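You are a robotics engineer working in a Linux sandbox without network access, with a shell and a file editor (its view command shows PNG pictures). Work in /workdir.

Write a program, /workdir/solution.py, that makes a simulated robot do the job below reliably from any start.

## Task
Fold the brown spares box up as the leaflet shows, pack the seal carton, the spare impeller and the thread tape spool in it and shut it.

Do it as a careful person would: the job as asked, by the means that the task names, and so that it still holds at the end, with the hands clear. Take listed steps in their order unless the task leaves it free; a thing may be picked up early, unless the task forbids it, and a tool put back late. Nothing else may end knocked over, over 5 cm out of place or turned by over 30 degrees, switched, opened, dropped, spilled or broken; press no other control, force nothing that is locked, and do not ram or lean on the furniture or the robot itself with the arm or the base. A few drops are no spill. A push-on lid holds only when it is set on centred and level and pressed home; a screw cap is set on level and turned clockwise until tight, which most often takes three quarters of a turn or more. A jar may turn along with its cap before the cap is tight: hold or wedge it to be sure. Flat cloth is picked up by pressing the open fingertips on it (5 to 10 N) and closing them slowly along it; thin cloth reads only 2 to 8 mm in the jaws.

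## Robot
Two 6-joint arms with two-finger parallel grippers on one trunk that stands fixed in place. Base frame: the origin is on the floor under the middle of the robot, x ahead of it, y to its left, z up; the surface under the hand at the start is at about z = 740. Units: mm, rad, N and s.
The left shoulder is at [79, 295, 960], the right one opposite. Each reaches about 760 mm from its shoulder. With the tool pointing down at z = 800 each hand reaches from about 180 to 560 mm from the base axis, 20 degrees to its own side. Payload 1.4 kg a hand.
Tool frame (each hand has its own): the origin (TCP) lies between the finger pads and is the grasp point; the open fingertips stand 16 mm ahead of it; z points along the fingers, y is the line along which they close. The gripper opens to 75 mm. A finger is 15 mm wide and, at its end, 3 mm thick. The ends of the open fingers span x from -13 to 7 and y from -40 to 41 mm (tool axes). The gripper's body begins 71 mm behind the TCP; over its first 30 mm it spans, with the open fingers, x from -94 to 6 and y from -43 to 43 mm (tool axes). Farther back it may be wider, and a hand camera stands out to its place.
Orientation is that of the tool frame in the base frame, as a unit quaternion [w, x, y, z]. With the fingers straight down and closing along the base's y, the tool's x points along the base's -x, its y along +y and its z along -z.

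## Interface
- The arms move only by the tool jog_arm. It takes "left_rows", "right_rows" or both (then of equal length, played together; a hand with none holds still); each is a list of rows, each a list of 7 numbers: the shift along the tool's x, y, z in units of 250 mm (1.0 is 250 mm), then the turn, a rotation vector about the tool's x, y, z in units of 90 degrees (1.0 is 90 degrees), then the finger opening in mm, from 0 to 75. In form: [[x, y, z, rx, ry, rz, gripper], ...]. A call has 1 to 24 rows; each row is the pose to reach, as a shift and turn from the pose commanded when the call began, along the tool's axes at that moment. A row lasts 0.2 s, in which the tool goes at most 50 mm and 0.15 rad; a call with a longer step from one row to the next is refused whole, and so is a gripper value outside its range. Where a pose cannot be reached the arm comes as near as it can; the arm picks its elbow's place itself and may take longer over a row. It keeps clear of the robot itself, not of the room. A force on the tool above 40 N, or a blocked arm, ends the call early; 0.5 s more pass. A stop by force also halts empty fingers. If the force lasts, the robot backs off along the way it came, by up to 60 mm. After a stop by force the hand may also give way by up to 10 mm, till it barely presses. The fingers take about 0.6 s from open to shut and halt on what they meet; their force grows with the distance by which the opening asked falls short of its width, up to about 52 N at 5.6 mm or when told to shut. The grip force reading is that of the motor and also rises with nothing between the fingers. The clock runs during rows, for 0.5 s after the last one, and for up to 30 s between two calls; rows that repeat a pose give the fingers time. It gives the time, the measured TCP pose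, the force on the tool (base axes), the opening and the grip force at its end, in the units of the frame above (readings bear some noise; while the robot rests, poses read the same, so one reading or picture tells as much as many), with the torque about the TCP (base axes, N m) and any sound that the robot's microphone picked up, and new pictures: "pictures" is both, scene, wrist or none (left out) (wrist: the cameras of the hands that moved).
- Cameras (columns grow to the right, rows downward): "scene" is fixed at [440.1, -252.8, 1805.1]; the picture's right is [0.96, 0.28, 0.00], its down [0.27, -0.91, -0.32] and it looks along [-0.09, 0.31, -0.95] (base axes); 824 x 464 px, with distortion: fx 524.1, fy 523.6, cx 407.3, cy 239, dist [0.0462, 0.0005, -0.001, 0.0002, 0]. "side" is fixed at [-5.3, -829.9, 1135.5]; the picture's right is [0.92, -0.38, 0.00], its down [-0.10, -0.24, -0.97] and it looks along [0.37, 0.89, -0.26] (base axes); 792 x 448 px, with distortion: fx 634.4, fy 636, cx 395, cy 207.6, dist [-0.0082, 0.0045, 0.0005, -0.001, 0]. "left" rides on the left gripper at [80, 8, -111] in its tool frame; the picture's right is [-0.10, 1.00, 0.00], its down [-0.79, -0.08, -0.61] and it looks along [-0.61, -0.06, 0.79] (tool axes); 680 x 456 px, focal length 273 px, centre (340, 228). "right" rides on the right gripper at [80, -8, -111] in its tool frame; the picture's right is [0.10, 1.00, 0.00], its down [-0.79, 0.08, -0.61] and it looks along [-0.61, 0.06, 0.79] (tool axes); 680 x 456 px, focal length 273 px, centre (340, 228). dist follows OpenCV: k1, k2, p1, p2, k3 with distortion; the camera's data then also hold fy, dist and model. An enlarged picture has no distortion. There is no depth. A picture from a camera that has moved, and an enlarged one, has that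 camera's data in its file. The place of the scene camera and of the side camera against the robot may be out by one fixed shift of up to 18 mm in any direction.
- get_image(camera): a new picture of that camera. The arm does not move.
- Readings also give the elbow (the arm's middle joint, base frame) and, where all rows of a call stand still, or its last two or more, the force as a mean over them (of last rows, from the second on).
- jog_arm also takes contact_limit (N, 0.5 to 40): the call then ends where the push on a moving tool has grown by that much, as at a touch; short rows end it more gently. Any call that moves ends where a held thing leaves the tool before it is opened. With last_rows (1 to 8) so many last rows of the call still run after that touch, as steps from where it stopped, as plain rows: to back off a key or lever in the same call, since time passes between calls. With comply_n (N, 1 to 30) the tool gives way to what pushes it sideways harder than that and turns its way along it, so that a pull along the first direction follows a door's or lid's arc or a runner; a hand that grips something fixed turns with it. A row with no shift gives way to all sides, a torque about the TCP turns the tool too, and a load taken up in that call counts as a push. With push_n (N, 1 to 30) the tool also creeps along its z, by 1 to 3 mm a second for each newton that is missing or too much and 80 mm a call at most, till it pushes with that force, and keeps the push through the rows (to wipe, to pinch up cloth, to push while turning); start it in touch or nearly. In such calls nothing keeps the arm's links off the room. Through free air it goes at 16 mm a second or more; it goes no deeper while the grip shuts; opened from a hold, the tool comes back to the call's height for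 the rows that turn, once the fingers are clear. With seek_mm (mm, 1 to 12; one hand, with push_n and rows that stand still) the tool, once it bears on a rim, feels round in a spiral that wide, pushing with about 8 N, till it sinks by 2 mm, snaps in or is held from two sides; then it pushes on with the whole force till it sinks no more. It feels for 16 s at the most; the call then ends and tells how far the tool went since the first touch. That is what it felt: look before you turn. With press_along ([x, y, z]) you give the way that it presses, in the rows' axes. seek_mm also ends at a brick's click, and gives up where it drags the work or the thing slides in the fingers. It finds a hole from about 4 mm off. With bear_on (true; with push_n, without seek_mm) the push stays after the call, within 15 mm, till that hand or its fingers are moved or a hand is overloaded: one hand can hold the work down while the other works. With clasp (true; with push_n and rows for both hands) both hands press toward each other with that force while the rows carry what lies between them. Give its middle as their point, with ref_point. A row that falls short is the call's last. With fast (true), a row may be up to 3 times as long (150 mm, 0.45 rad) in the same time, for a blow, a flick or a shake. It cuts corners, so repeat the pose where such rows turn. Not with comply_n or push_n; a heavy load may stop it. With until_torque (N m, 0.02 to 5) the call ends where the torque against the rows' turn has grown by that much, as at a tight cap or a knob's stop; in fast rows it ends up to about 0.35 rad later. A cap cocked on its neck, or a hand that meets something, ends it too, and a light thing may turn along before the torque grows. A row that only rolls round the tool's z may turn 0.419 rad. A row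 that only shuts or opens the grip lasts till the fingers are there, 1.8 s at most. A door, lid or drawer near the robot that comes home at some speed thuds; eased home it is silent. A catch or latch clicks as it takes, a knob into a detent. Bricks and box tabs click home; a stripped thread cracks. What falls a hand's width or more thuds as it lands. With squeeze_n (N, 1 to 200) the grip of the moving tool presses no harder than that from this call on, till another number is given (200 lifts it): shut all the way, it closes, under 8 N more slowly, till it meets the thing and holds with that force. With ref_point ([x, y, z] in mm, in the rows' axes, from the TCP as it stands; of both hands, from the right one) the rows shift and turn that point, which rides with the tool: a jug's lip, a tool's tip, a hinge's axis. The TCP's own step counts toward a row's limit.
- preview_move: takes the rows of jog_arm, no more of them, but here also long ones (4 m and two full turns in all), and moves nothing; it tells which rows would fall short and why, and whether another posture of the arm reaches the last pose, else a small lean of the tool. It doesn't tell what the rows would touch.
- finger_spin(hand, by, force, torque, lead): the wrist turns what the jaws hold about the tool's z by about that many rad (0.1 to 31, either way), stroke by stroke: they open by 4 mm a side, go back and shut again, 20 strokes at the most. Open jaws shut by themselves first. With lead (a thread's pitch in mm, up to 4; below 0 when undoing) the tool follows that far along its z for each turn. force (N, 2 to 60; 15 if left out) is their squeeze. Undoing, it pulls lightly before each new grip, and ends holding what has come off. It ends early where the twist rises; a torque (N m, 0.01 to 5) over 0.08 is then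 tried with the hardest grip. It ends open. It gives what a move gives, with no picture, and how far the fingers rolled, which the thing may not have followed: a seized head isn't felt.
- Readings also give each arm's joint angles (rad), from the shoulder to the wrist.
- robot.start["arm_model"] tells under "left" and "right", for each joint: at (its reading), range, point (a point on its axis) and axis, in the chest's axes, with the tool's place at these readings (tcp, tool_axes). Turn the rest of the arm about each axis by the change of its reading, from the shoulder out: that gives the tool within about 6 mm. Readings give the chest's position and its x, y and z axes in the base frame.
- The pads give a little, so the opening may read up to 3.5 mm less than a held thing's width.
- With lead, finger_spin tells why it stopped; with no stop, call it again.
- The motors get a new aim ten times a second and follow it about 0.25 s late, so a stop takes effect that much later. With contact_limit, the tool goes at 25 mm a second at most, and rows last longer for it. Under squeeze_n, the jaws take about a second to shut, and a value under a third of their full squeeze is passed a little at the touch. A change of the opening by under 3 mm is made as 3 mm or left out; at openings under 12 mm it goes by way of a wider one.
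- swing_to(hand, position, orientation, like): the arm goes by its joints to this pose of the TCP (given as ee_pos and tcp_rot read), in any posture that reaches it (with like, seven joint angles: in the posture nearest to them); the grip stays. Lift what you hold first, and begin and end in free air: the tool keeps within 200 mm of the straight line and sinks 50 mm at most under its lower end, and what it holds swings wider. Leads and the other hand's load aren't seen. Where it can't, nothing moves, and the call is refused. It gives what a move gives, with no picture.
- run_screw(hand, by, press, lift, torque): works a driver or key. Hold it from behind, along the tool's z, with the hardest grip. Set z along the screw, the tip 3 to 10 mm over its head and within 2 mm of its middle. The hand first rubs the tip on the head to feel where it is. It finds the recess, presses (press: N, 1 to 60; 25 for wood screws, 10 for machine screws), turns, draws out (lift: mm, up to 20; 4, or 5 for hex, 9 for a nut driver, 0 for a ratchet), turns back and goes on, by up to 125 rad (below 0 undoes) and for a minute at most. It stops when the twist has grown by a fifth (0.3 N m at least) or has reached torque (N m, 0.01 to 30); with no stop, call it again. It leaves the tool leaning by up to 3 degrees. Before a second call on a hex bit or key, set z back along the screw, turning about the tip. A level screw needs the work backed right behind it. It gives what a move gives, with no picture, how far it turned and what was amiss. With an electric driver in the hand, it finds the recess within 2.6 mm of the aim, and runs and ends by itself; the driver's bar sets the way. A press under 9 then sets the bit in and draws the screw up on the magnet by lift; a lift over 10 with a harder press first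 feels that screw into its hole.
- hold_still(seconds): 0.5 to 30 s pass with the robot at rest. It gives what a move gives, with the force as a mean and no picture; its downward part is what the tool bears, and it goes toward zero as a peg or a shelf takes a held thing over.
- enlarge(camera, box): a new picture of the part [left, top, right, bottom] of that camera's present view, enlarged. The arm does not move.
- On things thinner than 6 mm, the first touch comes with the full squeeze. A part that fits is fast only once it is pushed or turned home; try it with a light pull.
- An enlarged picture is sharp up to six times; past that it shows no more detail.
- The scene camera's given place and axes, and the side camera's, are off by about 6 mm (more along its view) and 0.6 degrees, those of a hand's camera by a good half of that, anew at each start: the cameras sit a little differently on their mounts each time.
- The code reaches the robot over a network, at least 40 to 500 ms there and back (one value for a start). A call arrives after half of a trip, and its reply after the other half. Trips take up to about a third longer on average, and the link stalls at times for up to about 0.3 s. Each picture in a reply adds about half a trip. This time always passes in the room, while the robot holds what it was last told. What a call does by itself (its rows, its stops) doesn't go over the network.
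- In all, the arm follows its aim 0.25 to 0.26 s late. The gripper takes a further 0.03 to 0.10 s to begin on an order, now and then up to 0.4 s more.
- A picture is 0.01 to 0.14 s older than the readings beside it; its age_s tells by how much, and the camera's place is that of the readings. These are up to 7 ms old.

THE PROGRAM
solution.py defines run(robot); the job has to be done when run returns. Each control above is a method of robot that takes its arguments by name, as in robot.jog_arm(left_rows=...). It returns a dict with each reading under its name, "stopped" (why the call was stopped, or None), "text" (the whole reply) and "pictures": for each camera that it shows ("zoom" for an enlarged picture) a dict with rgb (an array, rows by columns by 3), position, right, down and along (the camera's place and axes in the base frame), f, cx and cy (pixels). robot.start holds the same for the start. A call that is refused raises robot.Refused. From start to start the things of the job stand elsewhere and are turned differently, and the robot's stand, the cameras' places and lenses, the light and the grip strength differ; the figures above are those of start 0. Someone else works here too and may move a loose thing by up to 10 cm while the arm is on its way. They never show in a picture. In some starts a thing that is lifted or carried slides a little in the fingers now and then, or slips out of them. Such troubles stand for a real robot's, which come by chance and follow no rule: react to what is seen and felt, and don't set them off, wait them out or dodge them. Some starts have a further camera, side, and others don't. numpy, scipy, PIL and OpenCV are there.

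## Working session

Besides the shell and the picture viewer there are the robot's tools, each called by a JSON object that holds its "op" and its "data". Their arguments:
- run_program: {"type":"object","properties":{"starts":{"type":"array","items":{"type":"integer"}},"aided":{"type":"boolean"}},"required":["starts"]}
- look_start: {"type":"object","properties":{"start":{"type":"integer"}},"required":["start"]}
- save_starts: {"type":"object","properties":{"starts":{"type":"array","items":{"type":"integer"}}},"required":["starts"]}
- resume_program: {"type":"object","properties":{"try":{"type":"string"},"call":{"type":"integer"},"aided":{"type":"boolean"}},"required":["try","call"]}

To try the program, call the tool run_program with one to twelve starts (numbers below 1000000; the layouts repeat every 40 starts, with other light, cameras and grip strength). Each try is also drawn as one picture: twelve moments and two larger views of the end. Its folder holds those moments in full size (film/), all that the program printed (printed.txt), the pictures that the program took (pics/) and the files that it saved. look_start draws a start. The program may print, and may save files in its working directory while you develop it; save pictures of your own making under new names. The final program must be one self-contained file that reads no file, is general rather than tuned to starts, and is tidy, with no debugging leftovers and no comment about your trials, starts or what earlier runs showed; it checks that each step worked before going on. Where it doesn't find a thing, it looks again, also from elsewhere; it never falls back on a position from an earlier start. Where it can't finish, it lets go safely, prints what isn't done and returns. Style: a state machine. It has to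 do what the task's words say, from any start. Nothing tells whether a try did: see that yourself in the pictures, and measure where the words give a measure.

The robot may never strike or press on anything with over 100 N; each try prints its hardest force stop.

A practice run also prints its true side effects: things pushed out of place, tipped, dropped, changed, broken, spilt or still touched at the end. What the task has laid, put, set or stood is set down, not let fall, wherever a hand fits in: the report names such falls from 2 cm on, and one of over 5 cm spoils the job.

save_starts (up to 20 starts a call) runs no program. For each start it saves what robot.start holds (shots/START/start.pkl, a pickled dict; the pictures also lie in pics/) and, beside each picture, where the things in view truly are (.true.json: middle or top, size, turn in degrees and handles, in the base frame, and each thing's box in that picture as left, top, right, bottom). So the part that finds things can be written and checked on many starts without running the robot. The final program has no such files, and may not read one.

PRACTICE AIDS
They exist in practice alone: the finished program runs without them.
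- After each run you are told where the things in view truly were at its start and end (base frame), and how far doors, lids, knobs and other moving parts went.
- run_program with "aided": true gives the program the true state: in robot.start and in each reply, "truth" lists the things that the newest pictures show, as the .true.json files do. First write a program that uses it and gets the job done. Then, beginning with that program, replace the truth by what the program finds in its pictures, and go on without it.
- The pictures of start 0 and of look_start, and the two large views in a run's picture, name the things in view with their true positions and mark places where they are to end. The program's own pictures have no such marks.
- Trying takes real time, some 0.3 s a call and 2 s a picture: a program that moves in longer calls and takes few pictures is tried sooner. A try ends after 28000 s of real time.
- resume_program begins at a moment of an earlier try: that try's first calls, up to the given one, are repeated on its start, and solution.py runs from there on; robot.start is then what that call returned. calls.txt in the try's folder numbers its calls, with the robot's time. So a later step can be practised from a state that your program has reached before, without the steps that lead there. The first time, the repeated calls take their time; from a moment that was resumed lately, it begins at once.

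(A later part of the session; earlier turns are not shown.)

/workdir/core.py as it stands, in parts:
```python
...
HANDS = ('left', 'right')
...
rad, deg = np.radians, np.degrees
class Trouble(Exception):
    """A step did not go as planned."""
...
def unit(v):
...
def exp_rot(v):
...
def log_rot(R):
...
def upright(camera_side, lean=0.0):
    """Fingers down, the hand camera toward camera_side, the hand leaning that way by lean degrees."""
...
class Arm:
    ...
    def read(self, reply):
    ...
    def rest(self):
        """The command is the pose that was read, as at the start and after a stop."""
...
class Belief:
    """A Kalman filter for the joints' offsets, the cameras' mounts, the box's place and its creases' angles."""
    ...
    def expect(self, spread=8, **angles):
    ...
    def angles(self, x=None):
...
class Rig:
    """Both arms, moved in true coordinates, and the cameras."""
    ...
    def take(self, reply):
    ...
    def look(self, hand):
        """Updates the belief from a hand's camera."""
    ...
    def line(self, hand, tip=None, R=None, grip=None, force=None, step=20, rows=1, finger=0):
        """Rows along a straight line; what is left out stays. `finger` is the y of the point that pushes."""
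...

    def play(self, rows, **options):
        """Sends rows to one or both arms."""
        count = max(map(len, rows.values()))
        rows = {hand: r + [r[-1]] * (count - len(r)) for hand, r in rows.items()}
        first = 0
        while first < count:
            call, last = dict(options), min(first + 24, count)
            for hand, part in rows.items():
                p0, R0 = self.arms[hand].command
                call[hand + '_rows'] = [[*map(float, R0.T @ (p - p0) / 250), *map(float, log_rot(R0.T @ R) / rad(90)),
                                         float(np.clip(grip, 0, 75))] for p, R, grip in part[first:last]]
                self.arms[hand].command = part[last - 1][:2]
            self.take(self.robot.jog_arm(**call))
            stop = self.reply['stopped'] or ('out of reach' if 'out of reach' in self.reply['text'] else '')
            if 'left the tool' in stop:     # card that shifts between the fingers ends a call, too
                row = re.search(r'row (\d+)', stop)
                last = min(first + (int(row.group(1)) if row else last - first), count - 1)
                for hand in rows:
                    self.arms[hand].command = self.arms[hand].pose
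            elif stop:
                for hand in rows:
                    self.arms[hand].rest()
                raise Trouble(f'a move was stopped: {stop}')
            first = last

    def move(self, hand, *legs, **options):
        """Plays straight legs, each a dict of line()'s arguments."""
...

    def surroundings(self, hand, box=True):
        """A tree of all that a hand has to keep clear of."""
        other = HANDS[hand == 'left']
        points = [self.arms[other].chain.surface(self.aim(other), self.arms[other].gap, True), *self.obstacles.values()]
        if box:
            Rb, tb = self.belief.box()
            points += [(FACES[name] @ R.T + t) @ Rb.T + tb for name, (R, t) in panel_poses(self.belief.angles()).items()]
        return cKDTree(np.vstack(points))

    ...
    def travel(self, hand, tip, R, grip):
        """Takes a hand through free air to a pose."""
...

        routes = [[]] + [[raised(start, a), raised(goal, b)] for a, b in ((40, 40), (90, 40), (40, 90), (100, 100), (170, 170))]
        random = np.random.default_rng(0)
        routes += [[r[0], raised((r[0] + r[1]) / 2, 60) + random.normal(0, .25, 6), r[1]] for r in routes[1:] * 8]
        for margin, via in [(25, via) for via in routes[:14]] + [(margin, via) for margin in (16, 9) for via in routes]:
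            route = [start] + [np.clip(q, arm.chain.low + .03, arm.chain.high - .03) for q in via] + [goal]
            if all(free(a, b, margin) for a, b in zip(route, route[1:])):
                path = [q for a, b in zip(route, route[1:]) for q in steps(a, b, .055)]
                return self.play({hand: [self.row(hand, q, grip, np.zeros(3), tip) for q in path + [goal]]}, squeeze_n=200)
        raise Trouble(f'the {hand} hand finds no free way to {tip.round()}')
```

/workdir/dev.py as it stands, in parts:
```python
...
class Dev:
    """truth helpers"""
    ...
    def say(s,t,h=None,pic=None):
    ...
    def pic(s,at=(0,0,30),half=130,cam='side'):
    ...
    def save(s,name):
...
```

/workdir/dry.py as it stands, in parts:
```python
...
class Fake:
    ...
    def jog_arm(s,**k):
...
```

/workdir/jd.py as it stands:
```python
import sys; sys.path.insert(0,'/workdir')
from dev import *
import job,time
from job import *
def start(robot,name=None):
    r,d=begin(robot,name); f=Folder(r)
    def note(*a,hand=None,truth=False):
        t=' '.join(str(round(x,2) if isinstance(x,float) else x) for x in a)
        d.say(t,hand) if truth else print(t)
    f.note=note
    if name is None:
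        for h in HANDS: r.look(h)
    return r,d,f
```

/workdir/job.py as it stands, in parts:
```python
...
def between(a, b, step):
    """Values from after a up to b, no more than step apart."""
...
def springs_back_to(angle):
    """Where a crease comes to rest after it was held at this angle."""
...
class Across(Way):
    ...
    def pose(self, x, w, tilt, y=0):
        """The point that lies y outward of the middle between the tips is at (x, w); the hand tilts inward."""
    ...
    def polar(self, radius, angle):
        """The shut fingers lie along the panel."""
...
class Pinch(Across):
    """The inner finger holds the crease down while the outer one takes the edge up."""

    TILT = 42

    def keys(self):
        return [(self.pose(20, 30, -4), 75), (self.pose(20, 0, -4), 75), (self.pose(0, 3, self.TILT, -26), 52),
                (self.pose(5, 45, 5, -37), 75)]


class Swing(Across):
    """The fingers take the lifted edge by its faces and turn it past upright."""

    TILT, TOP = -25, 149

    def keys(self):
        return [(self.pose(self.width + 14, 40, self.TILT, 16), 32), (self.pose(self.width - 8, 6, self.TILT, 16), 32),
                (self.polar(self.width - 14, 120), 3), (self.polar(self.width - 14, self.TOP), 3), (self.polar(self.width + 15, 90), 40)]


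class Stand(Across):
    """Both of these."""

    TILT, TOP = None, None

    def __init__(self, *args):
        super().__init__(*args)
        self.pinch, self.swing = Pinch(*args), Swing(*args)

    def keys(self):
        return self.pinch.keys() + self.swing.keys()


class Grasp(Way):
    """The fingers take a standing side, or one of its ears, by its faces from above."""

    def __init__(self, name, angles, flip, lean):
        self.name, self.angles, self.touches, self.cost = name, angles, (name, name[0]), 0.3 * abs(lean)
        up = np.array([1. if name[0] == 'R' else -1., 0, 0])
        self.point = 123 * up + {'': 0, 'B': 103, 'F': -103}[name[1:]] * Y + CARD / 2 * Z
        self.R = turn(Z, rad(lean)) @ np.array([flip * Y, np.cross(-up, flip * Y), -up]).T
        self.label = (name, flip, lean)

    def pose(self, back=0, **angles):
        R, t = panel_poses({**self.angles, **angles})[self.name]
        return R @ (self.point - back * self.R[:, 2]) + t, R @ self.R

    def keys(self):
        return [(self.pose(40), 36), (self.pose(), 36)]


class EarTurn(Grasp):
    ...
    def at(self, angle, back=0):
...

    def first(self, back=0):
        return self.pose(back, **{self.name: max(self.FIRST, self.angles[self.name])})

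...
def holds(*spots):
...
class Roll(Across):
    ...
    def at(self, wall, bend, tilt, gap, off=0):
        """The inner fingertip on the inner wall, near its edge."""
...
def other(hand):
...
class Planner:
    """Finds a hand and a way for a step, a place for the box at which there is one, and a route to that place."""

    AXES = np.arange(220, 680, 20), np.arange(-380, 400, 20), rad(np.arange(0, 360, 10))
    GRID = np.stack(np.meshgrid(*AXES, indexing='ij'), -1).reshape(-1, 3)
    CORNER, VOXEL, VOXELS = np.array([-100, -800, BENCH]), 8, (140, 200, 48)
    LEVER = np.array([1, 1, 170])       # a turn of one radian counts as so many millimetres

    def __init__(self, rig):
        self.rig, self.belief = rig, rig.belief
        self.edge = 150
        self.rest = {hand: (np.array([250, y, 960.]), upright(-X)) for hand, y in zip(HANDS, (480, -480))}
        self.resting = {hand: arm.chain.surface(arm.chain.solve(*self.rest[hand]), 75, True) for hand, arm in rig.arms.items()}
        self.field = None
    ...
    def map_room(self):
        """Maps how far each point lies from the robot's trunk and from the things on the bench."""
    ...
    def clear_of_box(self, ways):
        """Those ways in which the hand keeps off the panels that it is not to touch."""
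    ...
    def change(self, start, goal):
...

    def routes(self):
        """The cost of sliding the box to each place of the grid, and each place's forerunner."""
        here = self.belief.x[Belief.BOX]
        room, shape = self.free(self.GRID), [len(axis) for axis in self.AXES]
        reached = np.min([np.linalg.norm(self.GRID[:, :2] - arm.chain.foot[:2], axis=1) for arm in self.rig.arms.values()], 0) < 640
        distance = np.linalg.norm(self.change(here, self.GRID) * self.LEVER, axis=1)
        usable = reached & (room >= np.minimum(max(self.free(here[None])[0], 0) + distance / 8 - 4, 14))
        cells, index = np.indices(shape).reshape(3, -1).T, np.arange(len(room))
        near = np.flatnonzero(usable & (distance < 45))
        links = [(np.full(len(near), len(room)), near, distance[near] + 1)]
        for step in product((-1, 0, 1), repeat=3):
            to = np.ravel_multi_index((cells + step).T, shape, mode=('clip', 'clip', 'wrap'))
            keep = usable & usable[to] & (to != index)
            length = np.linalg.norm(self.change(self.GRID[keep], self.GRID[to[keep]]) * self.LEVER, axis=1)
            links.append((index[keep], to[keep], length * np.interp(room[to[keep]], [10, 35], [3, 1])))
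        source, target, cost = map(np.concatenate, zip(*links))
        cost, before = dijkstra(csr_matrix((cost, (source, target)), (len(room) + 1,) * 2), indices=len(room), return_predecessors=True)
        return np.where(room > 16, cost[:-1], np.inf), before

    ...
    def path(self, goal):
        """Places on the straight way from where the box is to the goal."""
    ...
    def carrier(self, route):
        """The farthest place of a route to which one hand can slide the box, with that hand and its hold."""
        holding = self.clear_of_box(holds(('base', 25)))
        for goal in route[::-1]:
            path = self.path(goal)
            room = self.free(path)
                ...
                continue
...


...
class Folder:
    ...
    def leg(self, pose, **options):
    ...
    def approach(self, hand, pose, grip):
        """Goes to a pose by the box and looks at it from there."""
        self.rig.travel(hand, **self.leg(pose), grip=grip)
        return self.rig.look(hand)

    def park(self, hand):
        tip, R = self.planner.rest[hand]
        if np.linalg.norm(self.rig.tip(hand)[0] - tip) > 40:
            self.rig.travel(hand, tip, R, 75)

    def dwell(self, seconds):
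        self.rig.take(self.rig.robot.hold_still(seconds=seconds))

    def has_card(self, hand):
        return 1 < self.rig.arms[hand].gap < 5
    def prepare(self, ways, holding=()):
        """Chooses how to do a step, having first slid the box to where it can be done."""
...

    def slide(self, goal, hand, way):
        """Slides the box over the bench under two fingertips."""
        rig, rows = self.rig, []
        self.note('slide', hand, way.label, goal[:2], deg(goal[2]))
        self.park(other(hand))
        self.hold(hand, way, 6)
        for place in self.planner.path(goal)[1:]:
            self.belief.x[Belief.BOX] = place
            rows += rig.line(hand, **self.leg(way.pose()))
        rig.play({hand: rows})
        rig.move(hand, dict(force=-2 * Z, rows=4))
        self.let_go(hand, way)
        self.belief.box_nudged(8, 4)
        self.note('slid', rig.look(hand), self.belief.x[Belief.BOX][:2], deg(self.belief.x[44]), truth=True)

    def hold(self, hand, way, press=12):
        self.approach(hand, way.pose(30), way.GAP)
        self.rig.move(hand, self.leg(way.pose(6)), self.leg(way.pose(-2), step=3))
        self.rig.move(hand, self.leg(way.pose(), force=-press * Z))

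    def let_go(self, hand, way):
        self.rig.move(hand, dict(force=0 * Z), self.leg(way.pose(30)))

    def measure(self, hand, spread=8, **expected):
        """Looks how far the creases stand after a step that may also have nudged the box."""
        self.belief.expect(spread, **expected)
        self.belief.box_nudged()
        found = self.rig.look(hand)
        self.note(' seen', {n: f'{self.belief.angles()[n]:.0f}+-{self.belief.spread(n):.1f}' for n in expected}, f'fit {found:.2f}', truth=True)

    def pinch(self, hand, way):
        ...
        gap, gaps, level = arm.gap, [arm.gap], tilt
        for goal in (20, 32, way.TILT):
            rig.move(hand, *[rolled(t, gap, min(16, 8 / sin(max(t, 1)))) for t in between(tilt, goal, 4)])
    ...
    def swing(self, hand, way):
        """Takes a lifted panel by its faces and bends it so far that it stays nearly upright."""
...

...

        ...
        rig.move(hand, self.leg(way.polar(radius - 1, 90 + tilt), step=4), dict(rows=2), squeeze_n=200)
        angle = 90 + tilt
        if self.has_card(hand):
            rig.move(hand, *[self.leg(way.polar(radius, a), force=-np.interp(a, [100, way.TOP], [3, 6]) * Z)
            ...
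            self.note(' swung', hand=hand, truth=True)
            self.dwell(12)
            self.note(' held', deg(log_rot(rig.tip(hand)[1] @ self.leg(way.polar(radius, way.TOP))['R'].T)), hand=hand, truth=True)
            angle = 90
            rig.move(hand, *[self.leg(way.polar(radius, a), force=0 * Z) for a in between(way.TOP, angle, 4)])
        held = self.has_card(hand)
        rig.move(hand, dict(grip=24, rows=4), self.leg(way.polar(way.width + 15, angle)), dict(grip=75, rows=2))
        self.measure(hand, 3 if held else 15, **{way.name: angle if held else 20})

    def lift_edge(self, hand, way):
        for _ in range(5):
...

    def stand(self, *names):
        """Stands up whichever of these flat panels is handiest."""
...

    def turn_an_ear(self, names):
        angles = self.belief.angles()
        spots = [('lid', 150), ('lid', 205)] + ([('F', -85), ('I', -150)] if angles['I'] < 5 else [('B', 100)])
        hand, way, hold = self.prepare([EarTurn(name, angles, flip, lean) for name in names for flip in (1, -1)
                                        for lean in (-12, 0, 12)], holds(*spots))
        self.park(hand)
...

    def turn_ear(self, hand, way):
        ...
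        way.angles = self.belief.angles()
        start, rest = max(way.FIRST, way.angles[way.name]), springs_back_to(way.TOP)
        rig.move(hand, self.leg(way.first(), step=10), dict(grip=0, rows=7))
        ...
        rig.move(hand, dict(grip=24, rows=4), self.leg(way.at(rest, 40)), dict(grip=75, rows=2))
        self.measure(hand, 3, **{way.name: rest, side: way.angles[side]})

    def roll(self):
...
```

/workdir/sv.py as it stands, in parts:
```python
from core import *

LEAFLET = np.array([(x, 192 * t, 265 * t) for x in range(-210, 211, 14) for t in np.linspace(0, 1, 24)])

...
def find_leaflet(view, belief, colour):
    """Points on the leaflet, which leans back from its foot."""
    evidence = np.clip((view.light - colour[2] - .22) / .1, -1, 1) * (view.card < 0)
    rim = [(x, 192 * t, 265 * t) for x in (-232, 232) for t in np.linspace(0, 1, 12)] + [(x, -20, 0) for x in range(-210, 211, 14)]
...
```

View /workdir/m.png

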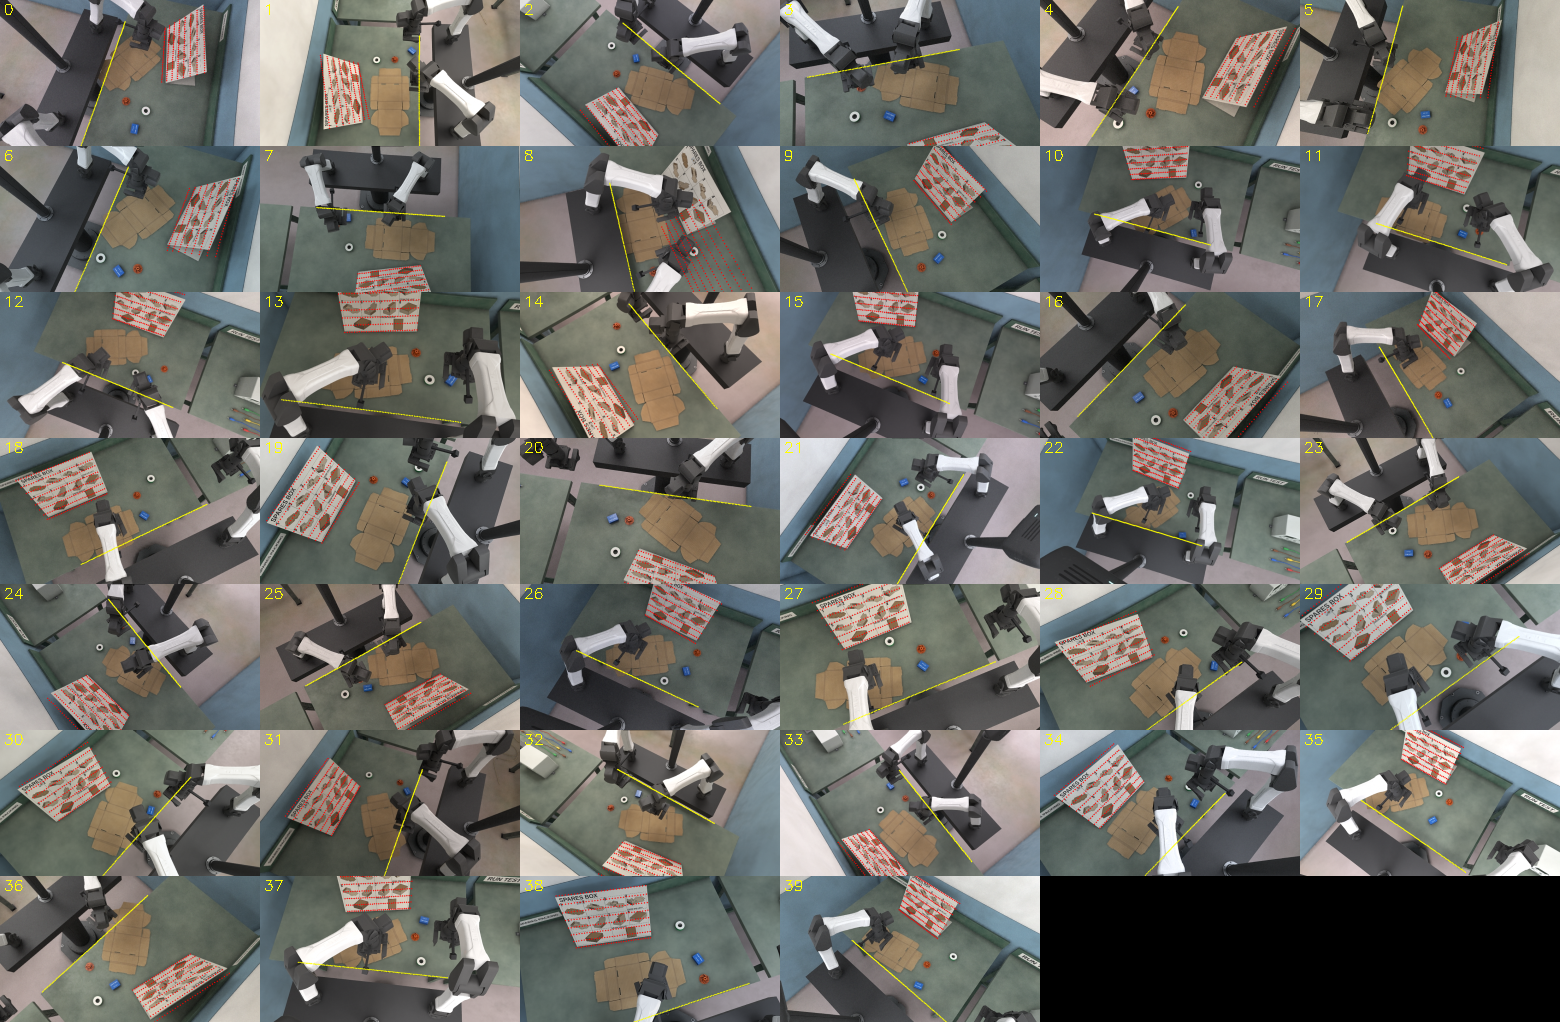

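```bash
cd /workdir && sed -i 's|np.clip((view.light - colour\[2\] - .22) / .1, -1, 1) \* (view.card < 0)|np.clip((view.light - colour[2] + 3 * (view.red - colour[0]) - .27) / .1, -1, 1) * (view.card < 0)|' sv.py && python t2.py | tr '|' '\n' | awk '{printf "%s:%s ", $1,$NF}'; python - <<'E'
s=open('/workdir/job.py').read()
s=s.replace("from core import *\n","from core import *\nfrom sv import *\n")
s=s.replace('''        holding = self.clear_of_box(holds(('base', 25)))
        for goal''','''        angles = self.belief.angles()
        holding = self.clear_of_box([Grasp(name, angles, flip, lean) for name in 'LR' if angles[name] > 50 for flip in (1, -1)
                                     for lean in (-30, -15, 0, 15, 30)] or holds(('base', 25)))
        for goal''')
s=s.replace('''    def __init__(self, name, angles, flip, lean):
        self.name, self.angles, self.touches''','''    GAP = 36

    def __init__(self, name, angles, flip, lean):
        self.name, self.angles, self.touches''')
s=s.replace("return [(self.pose(40), 36), (self.pose(), 36)]","return [(self.pose(40), self.GAP), (self.pose(), self.GAP)]")
a=s.index("    def slide(self"); b=s.index("    def hold(self, hand, way")
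s=s[:a]+'''    def slide(self, goal, hand, way):
        """Slides the box over the bench: by a standing side, or under two fingertips while it is flat."""
        rig, by_side = self.rig, isinstance(way, Grasp)
        self.note('slide', hand, way.label, goal[:2], deg(goal[2]))
        self.park(other(hand))
        if by_side:
            self.approach(hand, way.pose(40), way.GAP)
            way.angles = self.belief.angles()
            rig.move(hand, self.leg(way.pose(), step=10), dict(grip=0, rows=5))
            if not self.has_card(hand):
                raise Trouble('the side is not between the fingers')
        else:
            self.hold(hand, way, 14)
        rows = []
        for place in self.planner.path(goal)[1:]:
            self.belief.x[Belief.BOX] = place
            rows += rig.line(hand, **self.leg(way.pose()))
        rig.play({hand: rows})
        if by_side:
            rig.move(hand, dict(rows=2), dict(grip=30, rows=4), self.leg(way.pose(45)), dict(grip=75, rows=2))
        else:
            rig.move(hand, dict(force=-2 * Z, rows=6))
            self.let_go(hand, way)
        self.measure(hand)

'''+s[b:]
s=s.replace('''        self.rig.travel(hand, **self.leg(pose), grip=grip)
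        return self.rig.look(hand)
''','''        self.rig.travel(hand, **self.leg(pose), grip=grip)
        before = self.belief.x[Belief.BOX].copy()
        self.check(hand)
        if np.linalg.norm(self.planner.change(before, self.belief.x[Belief.BOX]) * Planner.LEVER) > 22:
            raise Trouble('the box has been moved')

    def check(self, hand):
        found = self.rig.look(hand)
        if not found:
            raise Trouble('the box does not look as expected')
        return found
''')
s=s.replace("        found = self.rig.look(hand)\n        self.note(' seen'","        found = self.check(hand)\n        self.note(' seen'")
s=s.replace('''(self.polar(self.width + 15, 90), 40)]
''','''(self.polar(self.width + 15, 90), 40),
                (self.pose(-25, 85, 15), 75)]
''')
s=s.replace('''self.leg(way.polar(way.width + 15, angle)), dict(grip=75, rows=2))
        self.measure(hand, 3 if held else 15, **{way.name: angle if held else 20})''','''self.leg(way.polar(way.width + 15, angle)), self.leg(way.pose(-25, 85, 15), grip=75))
        if held and way.name in 'LR':      # the ears have rubbed on the walls beside them
            self.belief.expect(4, **{way.name + ear: -11 for ear in 'FB'})
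        self.measure(hand, 5 if held else 15, **{way.name: 87 if held else 20})''')
s=s.replace("return self.pose(back, **{self.name: max(self.FIRST, self.angles[self.name])})","return self.pose(back, **{self.name: self.start()})")
s=s.replace("    def first(self, back=0):","    def start(self):\n        return min(self.angles[self.name] + self.FIRST, max(self.angles[self.name], 45))\n\n    def first(self, back=0):")
s=s.replace("start, rest = max(way.FIRST, way.angles[way.name]), springs_back_to(way.TOP)","start, rest = way.start(), springs_back_to(way.TOP)")
s=s.replace('''        self.dwell(12)
        rig.move(hand, *[self.leg(way.at(a)) for a in between(way.TOP, rest, 5)])''','''        self.dwell(12)
        self.note(' turned', hand=hand, truth=True)
        rig.move(hand, *[self.leg(way.at(a)) for a in between(way.TOP, rest, 5)])''')
s=s.replace("self.measure(hand, 3, **{way.name: rest, side: way.angles[side]})","self.measure(hand, 3, **{way.name: rest, side: way.SIDE})")
open('/workdir/job.py','w').write(s)
s=open('/workdir/jd.py').read()
s=s.replace("        for h in HANDS: r.look(h)\n","        for h in HANDS: r.look(h)\n        import json; n=layout; e,L=pickle.load(open('/workdir/state/env.pkl','rb'))[n]; r.obstacles['leaflet']=L; r.edge=e\n    f.planner.edge=r.edge\n").replace("def start(robot,name=None):","def start(robot,name=None,layout=10):")
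open('/workdir/jd.py','w').write(s)
E
cat > t3.py <<'E'
from dry import *
from jd import *
import time,glob
Rig.look=lambda s,h,**k: 1; Dev.fit=Dev.say=Dev.save=Dev.pic=lambda *a,**k:None
for n in map(int,sys.argv[2:]):
    F=Fake(n)
    for fn in glob.glob(f'shots/{n}/pics/*.true.json'): F.start['truth']+=json.load(open(fn))['things']
    r,d,f=start(F,layout=n); log=[]; t=time.time()
    if sys.argv[1]=='0': r.obstacles={'leaflet':r.obstacles['leaflet']}
    def note(*a,**k):
        if a[0]=='plan': log.append(a[2][0]+a[1][0])
        if a[0]=='slide': log.append(f'>{"S" if a[2][0]=="base" else ""}({a[3][0]:.0f},{a[3][1]:.0f},{a[4]:.0f})')
    f.note=note; b=r.belief.x[42:45].copy()
    try:
        s=f.stand('L','R'); f.stand('LR'.replace(s,'')); left=['LB','RB']
        while left: left.remove(f.turn_an_ear(left))
        h,w,_=f.prepare([Pinch('I',s,l) for s in(1,-1) for l in (-12,0,12,25,35)]); f.lift_edge(h,w); left=['LF','RF']
        while left: left.remove(f.turn_an_ear(left))
        f.roll()
    except (Trouble,AssertionError) as e: log.append('FAIL '+str(e)[:40])
    print(n,f'e{r.edge:.0f} ({b[0]:.0f},{b[1]:.0f},{deg(b[2]):.0f})',' '.join(log),f'{time.time()-t:.0f}s',flush=True)
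E
export OMP_NUM_THREADS=1 OPENBLAS_NUM_THREADS=1; (timeout 500 python t3.py 0 $(seq 0 2 19) > a.log 2>&1 &  timeout 500 python t3.py 0 $(seq 1 2 19) > b.log 2>&1; wait); cat a.log b.log | sort -n
```

```text
0:0.67 1:0.66 2:0.62 3:0.43 4:0.60 5:0.61 6:0.66 7:0.65 8:0.43 9:0.72 10:0.68 11:0.58 12:0.70 13:0.63 14:0.61 15:0.65 16:0.65 17:0.70 18:0.70 19:0.74 20:0.57 21:0.71 22:0.75 23:0.62 24:0.67 25:0.62 26:0.77 27:0.69 28:0.70 29:0.69 30:0.67 31:0.70 32:0.60 33:0.60 34:0.76 35:0.73 36:0.65 37:0.62 38:0.72 39:0.73 :  0 e196 (345,239,149) >S(340,220,140) Lr >(440,80,210) Rl RBr >(360,40,200) LBr Il LFl >(340,60,190) RFl >(360,60,190) Fl 10s
1 e247 (460,70,3) >S(440,60,20) Ll >(420,60,40) Rl RBl >(420,40,70) LBr Ir >(460,40,30) LFr >(400,0,10) RFr Fr 11s
2 e250 (474,76,25) Ll >(420,80,40) Rl RBl >(380,120,20) LBl Il >(400,120,10) LFr >(360,60,0) RFr Fr 9s
3 e202 (381,243,158) >S(340,200,150) Lr >(400,200,110) Rl >(400,200,90) LBr >(400,180,60) RBl Il >(440,140,40) LFr >(360,60,0) RFr Fr 10s
4 e298 (525,82,18) >S(480,80,30) Ll >(460,80,50) Rl >(460,80,40) RBl >(480,120,20) LBl Ir LFr >(420,40,340) RFr >(440,40,350) Fr 10s
5 e250 (397,-76,-30) Rr >(400,-60,10) >(440,-20,30) Ll RBl >(440,-20,0) LBl Ir LFr >(420,-20,0) RFr Fr 9s
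6 e250 (446,248,149) >S(400,200,140) Lr >(400,200,110) Rl >(400,200,90) LBr >(400,180,60) RBl Il >(440,160,20) LFr >(360,60,0) RFr Fr 10s
7 e298 (479,142,-1) >S(480,120,30) Ll >(460,120,50) Rl RBl >(440,120,80) LBr >(400,120,90) Il >(520,60,30) LFr >(440,-20,350) RFr Fr 9s
8 e157 (289,144,-2) >S(300,0,20) Rl >(440,-80,40) Ll >(400,-60,20) RBl >(320,0,0) LBl Ir RFr LFr Fr 9s
9 e298 (478,-11,-10) >S(480,-20,30) Ll >(460,-20,50) Rl >(460,0,30) RBl >(460,40,10) LBl Ir LFr >(420,0,350) RFr Fr 9s
10 e199 (392,-16,45) Rl >(420,20,40) Ll >(420,20,30) RBl >(420,60,10) LBl Ir LFr >(380,20,10) RFr Fr 9s
11 e196 (313,235,-1) >S(320,180,20) Rl >(440,-20,30) Ll RBl >(440,20,10) LBl Ir LFr >(400,0,10) RFr Fr 8s
12 e247 (494,212,-156) >S(460,160,210) Rl >(420,160,220) Ll >(440,160,210) RBr >(420,180,190) LBl Il LFl RFl Fl 8s
13 e196 (406,45,13) Ll >(360,60,20) Rl RBl >(380,80,10) LBl Il LFr >(360,60,0) RFr Fr 8s
14 e250 (439,138,-22) >S(440,140,330) Lr >(400,100,320) Rr >(440,100,330) LBl >(420,100,340) RBl Il >(400,60,340) RFr >(380,20,0) LFr Fr 11s
15 e247 (422,42,34) Rl Ll RBl >(420,40,10) LBl Ir LFr >(400,20,0) RFr Fr 8s
16 e250 (467,157,-9) >S(440,160,330) Lr >(380,140,320) Rr >(420,140,340) LBl RBl Il >(400,80,340) RFr >(440,40,0) LFr Fr 10s
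17 e298 (501,168,6) >S(480,120,30) Ll >(460,120,50) Rl RBl >(460,120,80) LBr >(440,100,60) Ir >(480,100,20) LFr >(420,40,340) RFr >(440,40,350) Fr 10s
18 e298 (420,259,-4) >S(440,220,40) Rl >(460,220,50) Ll >(460,200,40) RBl >(460,200,30) LBl Il >(480,140,20) LFr >(420,40,340) RFr >(440,40,350) Fr 11s
19 e247 (459,92,2) >S(420,100,20) Ll >(380,100,30) Rl RBl >(380,100,10) LBl Il LFr >(360,60,0) RFr Fr 9s
```

```bash
cd /workdir && cat > t4.py <<'E'
from dry import *
from jd import *
import time,glob
Rig.look=lambda s,h,**k: 1; Dev.fit=Dev.say=Dev.save=Dev.pic=lambda *a,**k:None
Swing.TOP=100
for n in range(40):
    F=Fake(n)
    for fn in glob.glob(f'shots/{n}/pics/*.true.json'): F.start['truth']+=json.load(open(fn))['things']
    r,d,f=start(F,layout=n); P=f.planner; P.map_room(); out=[]
    Swing.keys=lambda self:[(self.pose(self.width + 14, 40, self.TILT, 16), 32), (self.pose(self.width - 8, 6, self.TILT, 16), 32),(self.polar(self.width - 14, 100), 3),(self.pose(-25, 85, 15), 75)]
    ways=P.clear_of_box([Stand(name,side,lean,al) for name in 'LR' for side in (1,-1) for lean in (-12,0,12,25,35) for al in(0,)])
    for w in (.2,.12,.07,.03):
        c=P.at(r.belief.x[42:45],ways,[],w)
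        if c: break
    print(n,(w,c[0][0],*c[1].label[:3]) if c else 'NONE',end=' | ')
E
python t4.py
```

```text
0 NONE | 1 (0.2, 'l', 'L', 1, 35) | 2 (0.2, 'l', 'L', 1, 12) | 3 (0.12, 'l', 'R', -1, -12) | 4 (0.2, 'l', 'L', 1, 35) | 5 (0.2, 'r', 'R', 1, 35) | 6 (0.2, 'l', 'R', -1, 12) | 7 (0.07, 'l', 'L', 1, 35) | 8 (0.2, 'l', 'R', -1, 35) | 9 (0.2, 'r', 'L', -1, 25) | 10 (0.2, 'l', 'R', -1, 25) | 11 (0.03, 'l', 'R', 1, -12) | 12 (0.2, 'l', 'R', 1, 25) | 13 (0.2, 'l', 'L', 1, 12) | 14 (0.2, 'r', 'L', -1, 35) | 15 (0.2, 'l', 'L', 1, 0) | 16 NONE | 17 (0.12, 'l', 'L', 1, 35) | 18 NONE | 19 (0.2, 'l', 'L', 1, 35) | 20 (0.12, 'r', 'R', 1, 35) | 21 NONE | 22 (0.2, 'l', 'R', -1, 0) | 23 (0.2, 'r', 'L', -1, 35) | 24 (0.2, 'l', 'L', -1, 35) | 25 NONE | 26 (0.2, 'l', 'L', 1, 12) | 27 NONE | 28 (0.12, 'l', 'R', 1, 25) | 29 NONE | 30 (0.12, 'l', 'R', 1, 25) | 31 (0.12, 'l', 'L', 1, 25) | 32 (0.2, 'l', 'L', -1, 25) | 33 (0.2, 'l', 'L', 1, 25) | 34 (0.2, 'l', 'R', 1, 35) | 35 (0.2, 'l', 'L', 1, 12) | 36 NONE | 37 (0.2, 'l', 'L', 1, 12) | 38 (0.03, 'l', 'R', -1, -12) | 39 (0.12, 'l', 'L', 1, 25) | 
```

```bash
cd /workdir
python - <<'E'
s=open('/workdir/job.py').read()
s=s.replace("""    GRID = np.stack(np.meshgrid(*AXES, indexing='ij'), -1).reshape(-1, 3)
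""","")
s=s.replace("self.GRID","self.grid")
s=s.replace("""        here = self.belief.x[Belief.BOX]
        room, shape""","""        here, turns = self.belief.x[Belief.BOX], (-1, 0, 1) if self.standing_sides() else (0,)
        self.grid = np.stack(np.meshgrid(*self.AXES, indexing='ij'), -1).reshape(-1, 3) + [0, 0, here[2]]
        room, shape""")
s=s.replace("near = np.flatnonzero(usable & (distance < 45))","near = np.flatnonzero(usable & (distance < 45) & np.isin((cells[:, 2] + 1) % shape[2] - 1, turns))")
s=s.replace("for step in product((-1, 0, 1), repeat=3):","for step in product((-1, 0, 1), (-1, 0, 1), turns):")
s=s.replace('''    def routes(self):
        """The cost of sliding the box to each place of the grid, and each place's forerunner."""''','''    def standing_sides(self):
        return [name for name in 'LR' if self.belief.angles()[name] > 48]

    def routes(self):
        """The cost of sliding the box to each place of a grid, and each place's forerunner. Only a standing side turns it."""''')
s=s.replace("for name in 'LR' if angles[name] > 50 for flip in (1, -1)","for name in self.standing_sides() for flip in (1, -1)")
s=s.replace("self.hold(hand, way, 14)","self.hold(hand, way, 5)")
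s=s.replace('''        rows = []
        for place in self.planner.path(goal)[1:]:
            self.belief.x[Belief.BOX] = place
            rows += rig.line(hand, **self.leg(way.pose()))
''','''        rows, path = [], self.planner.path(goal)
        force = 0 * Z if by_side else 2 * unit([*(path[-1] - path[0])[:2], 0]) - 5 * Z
        for place in path[1:]:
            self.belief.x[Belief.BOX] = place
            rows += rig.line(hand, **self.leg(way.pose()), force=force)
''')
s=s.replace("rig.move(hand, dict(force=-2 * Z, rows=6))","rig.move(hand, dict(rows=2), dict(force=-2 * Z, rows=4))")
a=s.index("class Swing("); b=s.index("class Grasp(")
s=s[:a]+'''class Swing(Across):
    """The fingers take the lifted edge by its faces and turn it past upright."""

    TILT, FULL, PART = -25, 149, 104

    def __init__(self, name, side, lean, top):
        super().__init__(name, side, lean)
        self.top, self.cost = top, self.cost + (self.FULL - top) / 2
        self.label += (top,)

    def viewing(self):
        return self.pose(-25, 85, 15)

    def keys(self):
        return [(self.pose(self.width + 14, 40, self.TILT, 16), 32), (self.pose(self.width - 8, 6, self.TILT, 16), 32),
                *[(self.polar(self.width - 14, angle), 3) for angle in between(90, self.top, 35)],
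                (self.polar(self.width + 15, 80), 40), (self.viewing(), 75)]


class Stand(Swing):
    """A pinch and then a swing."""

    def keys(self):
        return Pinch.keys(self) + super().keys()


'''+s[b:]
s=s.replace('''    TILT = 42

    def keys(self):
        return [(self.pose(20, 30, -4), 75), (self.pose(20, 0, -4), 75), (self.pose(0, 3, self.TILT, -26), 52),''','''    TILT = 42

    def keys(self):
        return [(self.pose(20, 30, -4), 75), (self.pose(20, 0, -4), 75), (self.pose(0, 3, Pinch.TILT, -26), 52),''')
s=s.replace("for goal in (20, 32, way.TILT):","for goal in (20, 32, Pinch.TILT):")
a=s.index("        angle = 90 + tilt\n        if self.has_card"); b=s.index("    def lift_edge(")
s=s[:a]+'''        angle, held = 90 + tilt, self.has_card(hand)
        if held:
            rig.move(hand, *[self.leg(way.polar(radius, a), force=-np.interp(a, [100, 130], [3, 6]) * Z)
                             for a in between(angle, way.top, 4)])
            self.dwell(12)
            self.note(' held', hand=hand, truth=True)
            angle = springs_back_to(way.top)
            rig.move(hand, *[self.leg(way.polar(radius, a), force=0 * Z) for a in between(way.top, angle, 4)])
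        rig.move(hand, dict(grip=24, rows=4), self.leg(way.polar(way.width + 15, angle)), self.leg(way.viewing(), grip=75))
        if held and way.name in 'LR' and way.top == way.FULL:      # the ears have rubbed on the walls beside them
            self.belief.expect(4, **{way.name + ear: -11 for ear in 'FB'})
        self.measure(hand, 5 if held else 15, **{way.name: angle if held else 20})

'''+s[b:]
a=s.index("    def stand(self"); b=s.index("    def turn_an_ear(")
s=s[:a]+'''    def stand(self, names):
        """Stands up whichever of these panels is handiest; the first side may only be raised enough to turn the box by."""
        angles, tops = self.belief.angles(), [Swing.FULL] + [Swing.PART] * (not self.planner.standing_sides())
        hand, way, _ = self.prepare([(Swing if angles[name] > 20 else Stand)(name, side, lean, top) for name in names
                                     for side in (1, -1) for lean in (-12, 0, 12, 25, 35) for top in tops])
        self.lift_edge(hand, way)
        self.swing(hand, way)

'''+s[b:]
open('/workdir/job.py','w').write(s)
s=open('/workdir/t3.py').read()
s=s.replace("s=f.stand('L','R'); f.stand('LR'.replace(s,'')); left=['LB','RB']","while (todo:=[k for k in 'LR' if r.belief.angles()[k]<80]): f.stand(todo)\n        left=['LB','RB']")
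open('/workdir/t3.py','w').write(s)
E
export OMP_NUM_THREADS=1 OPENBLAS_NUM_THREADS=1; (timeout 560 python t3.py 0 $(seq 0 2 39) > a.log 2>&1 &  timeout 560 python t3.py 0 $(seq 1 2 39) > b.log 2>&1; wait); cat a.log b.log | sort -n | awk '/FAIL|Error|error/{print; next}{s=s" "$1":"$4":"gsub(/>/,">")}END{print s}'
```

```text
17 e298 (501,168,6) Ll FAIL ('step', 'left', array([ 0.1, -0.1,  0.  1s
 0:>S(340,220,149):6 1:Ll:6 2:Ll:4 3:Rl:6 4:Ll:7 5:Rr:5 6:Rl:6 7:>S(460,140,-1):8 8:Rl:6 9:Lr:6 10:Rl:5 11:>S(400,240,-1):7 12:Rl:4 13:Ll:3 14:Lr:6 15:Rl:4 16:>S(440,140,-9):7 18:>S(480,40,-4):8 19:Ll:5 20:Rr:5 21:>S(340,80,-17):5 22:Rl:4 23:Lr:6 24:Ll:5 25:>S(340,140,-23):6 26:Ll:5 27:>S(320,320,-19):5 28:Rl:7 29:>S(480,200,-172):5 30:Rl:7 31:Ll:6 32:Ll:6 33:Ll:6 34:Rl:4 35:Ll:5 36:>S(520,160,36):7 37:Ll:5 38:>S(420,160,173):7 39:Ll:7
```

```bash
cd /workdir && python - <<'E'
s=open('/workdir/core.py').read()
a=s.index("    def play(self, rows"); b=s.index("    def surroundings(")
s=s[:a]+'''    def play(self, hand, rows, **options):
        """Sends rows to an arm, in steps and calls that are not too long."""
        arm, steps = self.arms[hand], []
        for (p0, R0, *_), (p, R, grip) in zip([arm.command] + rows, rows):
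            spin = log_rot(R @ R0.T)
            count = int(max(np.linalg.norm(p - p0) / 45, np.linalg.norm(spin) / .135)) + 1
            steps += [(p0 + s * (p - p0), exp_rot(s * spin) @ R0, grip) for s in np.arange(1, count + 1) / count]
        while steps:
            (p0, R0), part = arm.command, steps[:24]
            self.take(self.robot.jog_arm(**options, **{hand + '_rows': [
                [*map(float, R0.T @ (p - p0) / 250), *map(float, log_rot(R0.T @ R) / rad(90)), float(np.clip(grip, 0, 75))]
                for p, R, grip in part]}))
            arm.command, steps = part[-1][:2], steps[24:]
            stop = self.reply['stopped'] or ('out of reach' if 'out of reach' in self.reply['text'] else '')
            if 'left the tool' in stop:     # card that shifts between the fingers ends a call, too
                row = re.search(r'row (\\d+)', stop)
                arm.command = arm.pose
                return self.play(hand, part[min(int(row.group(1)) if row else 24, len(part) - 1):] + steps, **options)
            if stop:
                arm.rest()
                raise Trouble(f'a move was stopped: {stop}')

    def move(self, hand, *legs, **options):
        """Plays straight legs, each a dict of line()'s arguments."""
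        self.play(hand, [row for leg in legs for row in self.line(hand, **leg)], **options)

'''+s[b:]
s=s.replace("return self.play({hand: [self.row(hand, q, grip, np.zeros(3), tip) for q in path + [goal]]}, squeeze_n=200)","return self.play(hand, [self.row(hand, q, grip, np.zeros(3), tip) for q in path + [goal]], squeeze_n=200)")
open('/workdir/core.py','w').write(s)
s=open('/workdir/job.py').read()
s=s.replace("rig.play({hand: rows})","rig.play(hand, rows)")
open('/workdir/job.py','w').write(s)
E
cat > solution.py <<'E'
import sys; sys.path.insert(0,'/workdir')
from jd import *
def run(robot):
    r,d,f=start(robot); B=r.belief
    while (todo:=[k for k in 'LR' if B.angles()[k]<80]): f.stand(todo)
    d.save('sides'); left=['LB','RB']
    while left: left.remove(f.turn_an_ear(left))
    h,w,_=f.prepare([Pinch('I',s,l) for s in(1,-1) for l in (-12,0,12,25)]); f.lift_edge(h,w); d.save('pinchI')
    left=['LF','RF']
    while left: left.remove(f.turn_an_ear(left))
    d.pic(); d.save('ears')
    H,way,hold=f.roll(); d.pic((0,-50,40),90); d.save('roll1')
    r.move(H,dict(grip=0,rows=5),squeeze_n=20); d.say('shut',H); d.pic((0,-50,40),90); print([l for l in r.reply['text'].split('\n') if not l.startswith(('left','right','chest'))])
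    r.move(H,dict(grip=30,force=0*Z,rows=4),f.leg(way.pose(-3.5,85,0)),squeeze_n=200); d.say('off',H); f.let_go(other(H),hold); d.pic(); d.save('roll2')
E
python dry.py 10; export OMP_NUM_THREADS=1 OPENBLAS_NUM_THREADS=1; (timeout 560 python t3.py 1 $(seq 0 2 39) > a.log 2>&1 &  timeout 560 python t3.py 1 $(seq 1 2 39) > b.log 2>&1; wait); cat a.log b.log | sort -n | awk '/FAIL|Error|error/{print substr($0,1,150); next}{s=s" "$1":"gsub(/>/,">")}END{print s}'
```

```text
calls 161 []
8 e157 (289,144,-2) Rl >(300,160,18) Rl FAIL there is no place at which the hands rea 3s
11 e196 (313,235,-1) >S(400,240,-1) Ll >(360,180,29) Rl FAIL there is no place at which the hands rea 3s
25 e199 (368,178,-23) >S(340,340,-23) Rl >(340,360,327) Rl FAIL there is no place at which the hands rea 4s
32 e151 (368,140,-153) Ll FAIL there is no place at which the hands rea 2s
 0:9 1:5 2:6 3:8 4:8 5:5 6:7 7:8 9:6 10:5 12:6 13:3 14:5 15:4 16:7 17:8 18:7 19:5 20:5 21:6 22:4 23:6 24:8 26:7 27:10 28:7 29:15 30:10 31:8 33:6 34:4 35:6 36:7 37:5 38:8 39:7
```

{"op": "run_program", "data": {"starts": [10], "aided": true}}

```text
start 10: the program crashed; ended at 293 s after 115 calls; force stops 0; side effects: none; picture: runs/043_start10/film.png
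truly, at the start (base frame, mm): brown spares box middle [392.0, -16.0, 741.0], turned 45.0 degrees; seal carton middle [253.0, -260.0, 752.0], turned 23.0 degrees; brown spares box inside top [391.0, -15.0, 743.0], turned 45.0 degrees; spare impeller middle [469.0, -253.0, 751.0], turned -74.0 degrees; thread tape spool middle [620.0, -203.0, 749.0], turned -129.0 degrees; brown spares box left back ear middle [246.0, -31.0, 741.0], turned to 0.0 degrees (shut 90.0, open 0.0); brown spares box back wall middle [326.0, 50.0, 741.0], turned to -0.0 degrees (shut 90.0, open 0.0); brown spares box left front ear middle [377.0, -162.0, 741.0], turned to -0.0 degrees (shut 90.0, open 0.0); brown spares box left lid wing middle [188.0, 43.0, 741.0], turned to 0.0 degrees (shut 90.0, open 0.0); brown spares box lid middle [263.0, 113.0, 741.0], turned to -0.0 degrees (shut 90.0, open 0.0); brown spares box left side middle [311.0, -97.0, 741.0], turned to -0.0 degrees (shut 90.0, open 0.0); brown spares box lid flap middle [203.0, 173.0, 741.0], turned to 0.0 degrees (shut 90.0, open 0.0); brown spares box right back ear middle [407.0, 130.0, 741.0], turned to 0.0 degrees (shut 90.0, open 0.0); brown spares box right lid wing middle [333.0, 188.0, 741.0], turned to 0.0 degrees (shut 90.0, open 0.0); brown spares box front wall middle [459.0, -83.0, 741.0], turned to -0.0 degrees (shut 90.0, open 0.0); brown spares box wall top middle [481.0, -105.0, 741.0], turned to -0.0 degrees (shut 90.0, open 0.0)
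truly, at the end (base frame, mm): brown spares box middle [408.0, -26.0, 742.0], turned 65.0 degrees; seal carton middle [253.0, -260.0, 752.0], turned 23.0 degrees; brown spares box inside top [406.0, -25.0, 743.0], turned 65.0 degrees; spare impeller middle [469.0, -253.0, 751.0], turned -74.0 degrees; thread tape spool middle [620.0, -203.0, 749.0], turned -129.0 degrees; brown spares box inner wall middle [549.0, -92.0, 742.0], turned to -0.0 degrees (shut 90.0, open 0.0); brown spares box wall top middle [521.0, -79.0, 742.0], turned to 0.0 degrees (shut 90.0, open 0.0); brown spares box front wall middle [493.0, -66.0, 742.0], turned to 0.2 degrees (shut 90.0, open 0.0); brown spares box left front ear middle [452.0, -150.0, 769.0], turned to -9.7 degrees (shut 90.0, open 0.0); brown spares box right front ear middle [531.0, 21.0, 769.0], turned to -12.6 degrees (shut 90.0, open 0.0); brown spares box right side middle [445.0, 54.0, 769.0], turned to 86.8 degrees (shut 90.0, open 0.0); brown spares box left side middle [370.0, -106.0, 769.0], turned to 85.7 degrees (shut 90.0, open 0.0); brown spares box back wall middle [322.0, 14.0, 742.0], turned to -0.0 degrees (shut 90.0, open 0.0); leaflet middle [688.0, 129.0, 873.0], turned -73.0 degrees; brown spares box left back ear middle [285.0, -72.0, 769.0], turned to -9.8 degrees (shut 90.0, open 0.0); brown spares box right back ear middle [364.0, 98.0, 769.0], turned to -12.8 degrees (shut 90.0, open 0.0)
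truly, parts that move: brown spares box left back ear turns from 90 (shut) to 0 (open) degrees: 0 at the start, -22.5 to 0.3 on the way, -9.8 at the end; brown spares box back wall turns from 90 (shut) to 0 (open) degrees: -0 at the start, -1.1 to 0.1 on the way, -0 at the end; brown spares box left front ear turns from 90 (shut) to 0 (open) degrees: -0 at the start, -22.3 to 1 on the way, -9.7 at the end; brown spares box left lid wing turns from 90 (shut) to 0 (open) degrees: 0 at the start, 0 to 0.1 on the way, 0.1 at the end; brown spares box lid turns from 90 (shut) to 0 (open) degrees: -0 at the start, -0.2 to 0.2 on the way, 0 at the end; brown spares box left side turns from 90 (shut) to 0 (open) degrees: -0 at the start, -0 to 146 on the way, 85.7 at the end; brown spares box lid flap turns from 90 (shut) to 0 (open) degrees: 0 at the start, 0 to 0 on the way, 0 at the end; brown spares box right back ear turns from 90 (shut) to 0 (open) degrees: 0 at the start, -27.4 to 0.1 on the way, -12.8 at the end
plan left ('R', -1, 25, 0, 149) None
pinched -3.0 2 [63.8, 52.4, 47.6] {'R': 7.3} [392, -16] 45.0
 seen {'R': '8+-1.9'} fit 0.99 {} [391, -18] 45.0
pinched -3.0 2 [62.8, 51.6, 50.2, 50.2] {'R': 51.9} [391, -17] 45.0
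 seen {'R': '25+-1.5'} fit 0.99 {'R': 24.6} [389, -18] 45.0
 held {'LF': 1.0, 'RB': -27.4, 'R': 147.6, 'RF': -27.1} [392, -26] 45.0 [47.8 -5.4 23.7] F[-0.2  1.3  6.9] g2.0/51.9
 seen {'R': '87+-1.2'} fit 0.91 {'RB': -12.9, 'R': 87.9, 'RF': -12.7} [393, -18] 45.0
slide left ('R', 1, 15) [420.   0.] 45.47
 seen {} fit 0.93 {} [422, -3] 45.0
plan left ('L', 1, 12, 0, 149) None
pinched -3.0 2 [58.6, 51.8, 50.4, 49.8] {'L': 45.6} [421, -4] 45.0
 seen {'L': '19+-2.5'} fit 0.91 {'L': 18.2} [424, -1] 45.0
 held {'LB': -22.5, 'LF': -22.3, 'L': 146.0, 'R': 86.9} [430, 3] 45.0 [-45.9   0.3  23.3] F[-0.9  2.2  5.6] g2.0/52.1
 seen {'L': '85+-1.1'} fit 0.87 {'LB': -9.8, 'LF': -9.7, 'L': 86.9} [423, -3] 45.0
SAVE sides call 99
slide right ('L', 1, 0) [400. -20.] 65.1
 seen {} fit 0.82 {'L': 85.7} [408, -26] 65.0
plan left ('LB', 1, 0) ('I', -150, 30, 0)
Traceback (most recent call last):
  File "solution.py", line 7, in run
    while left: left.remove(f.turn_an_ear(left))
                            ~~~~~~~~~~~~~^^^^^^
  File "/workdir/job.py", line 579, in turn_an_ear
    self.hold(other(hand), hold)
    ~~~~~~~~~^^^^^^^^^^^^^^^^^^^
  File "/workdir/job.py", line 473, in hold
    self.approach(hand, way.pose(30), way.GAP)
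    ~~~~~~~~~~~~~^^^^^^^^^^^^^^^^^^^^^^^^^^^^^
  File "/workdir/job.py", line 406, in approach
    self.check(hand)
    ~~~~~~~~~~^^^^^^
  File "/workdir/job.py", line 413, in check
    raise Trouble('the box does not look as expected')
core.Trouble: the box does not look as expected
```

```bash
cd /workdir && ls runs/043_start10/pics | grep -E 'right|left' | grep png | tail -3; python mont.py - 2 $(ls runs/043_start10/pics | grep -E 'right.png' | tail -2 | sed 's/.png//; s/^/pics\//')
```

```text
120_right.png
124_right.png
132_right.png
```

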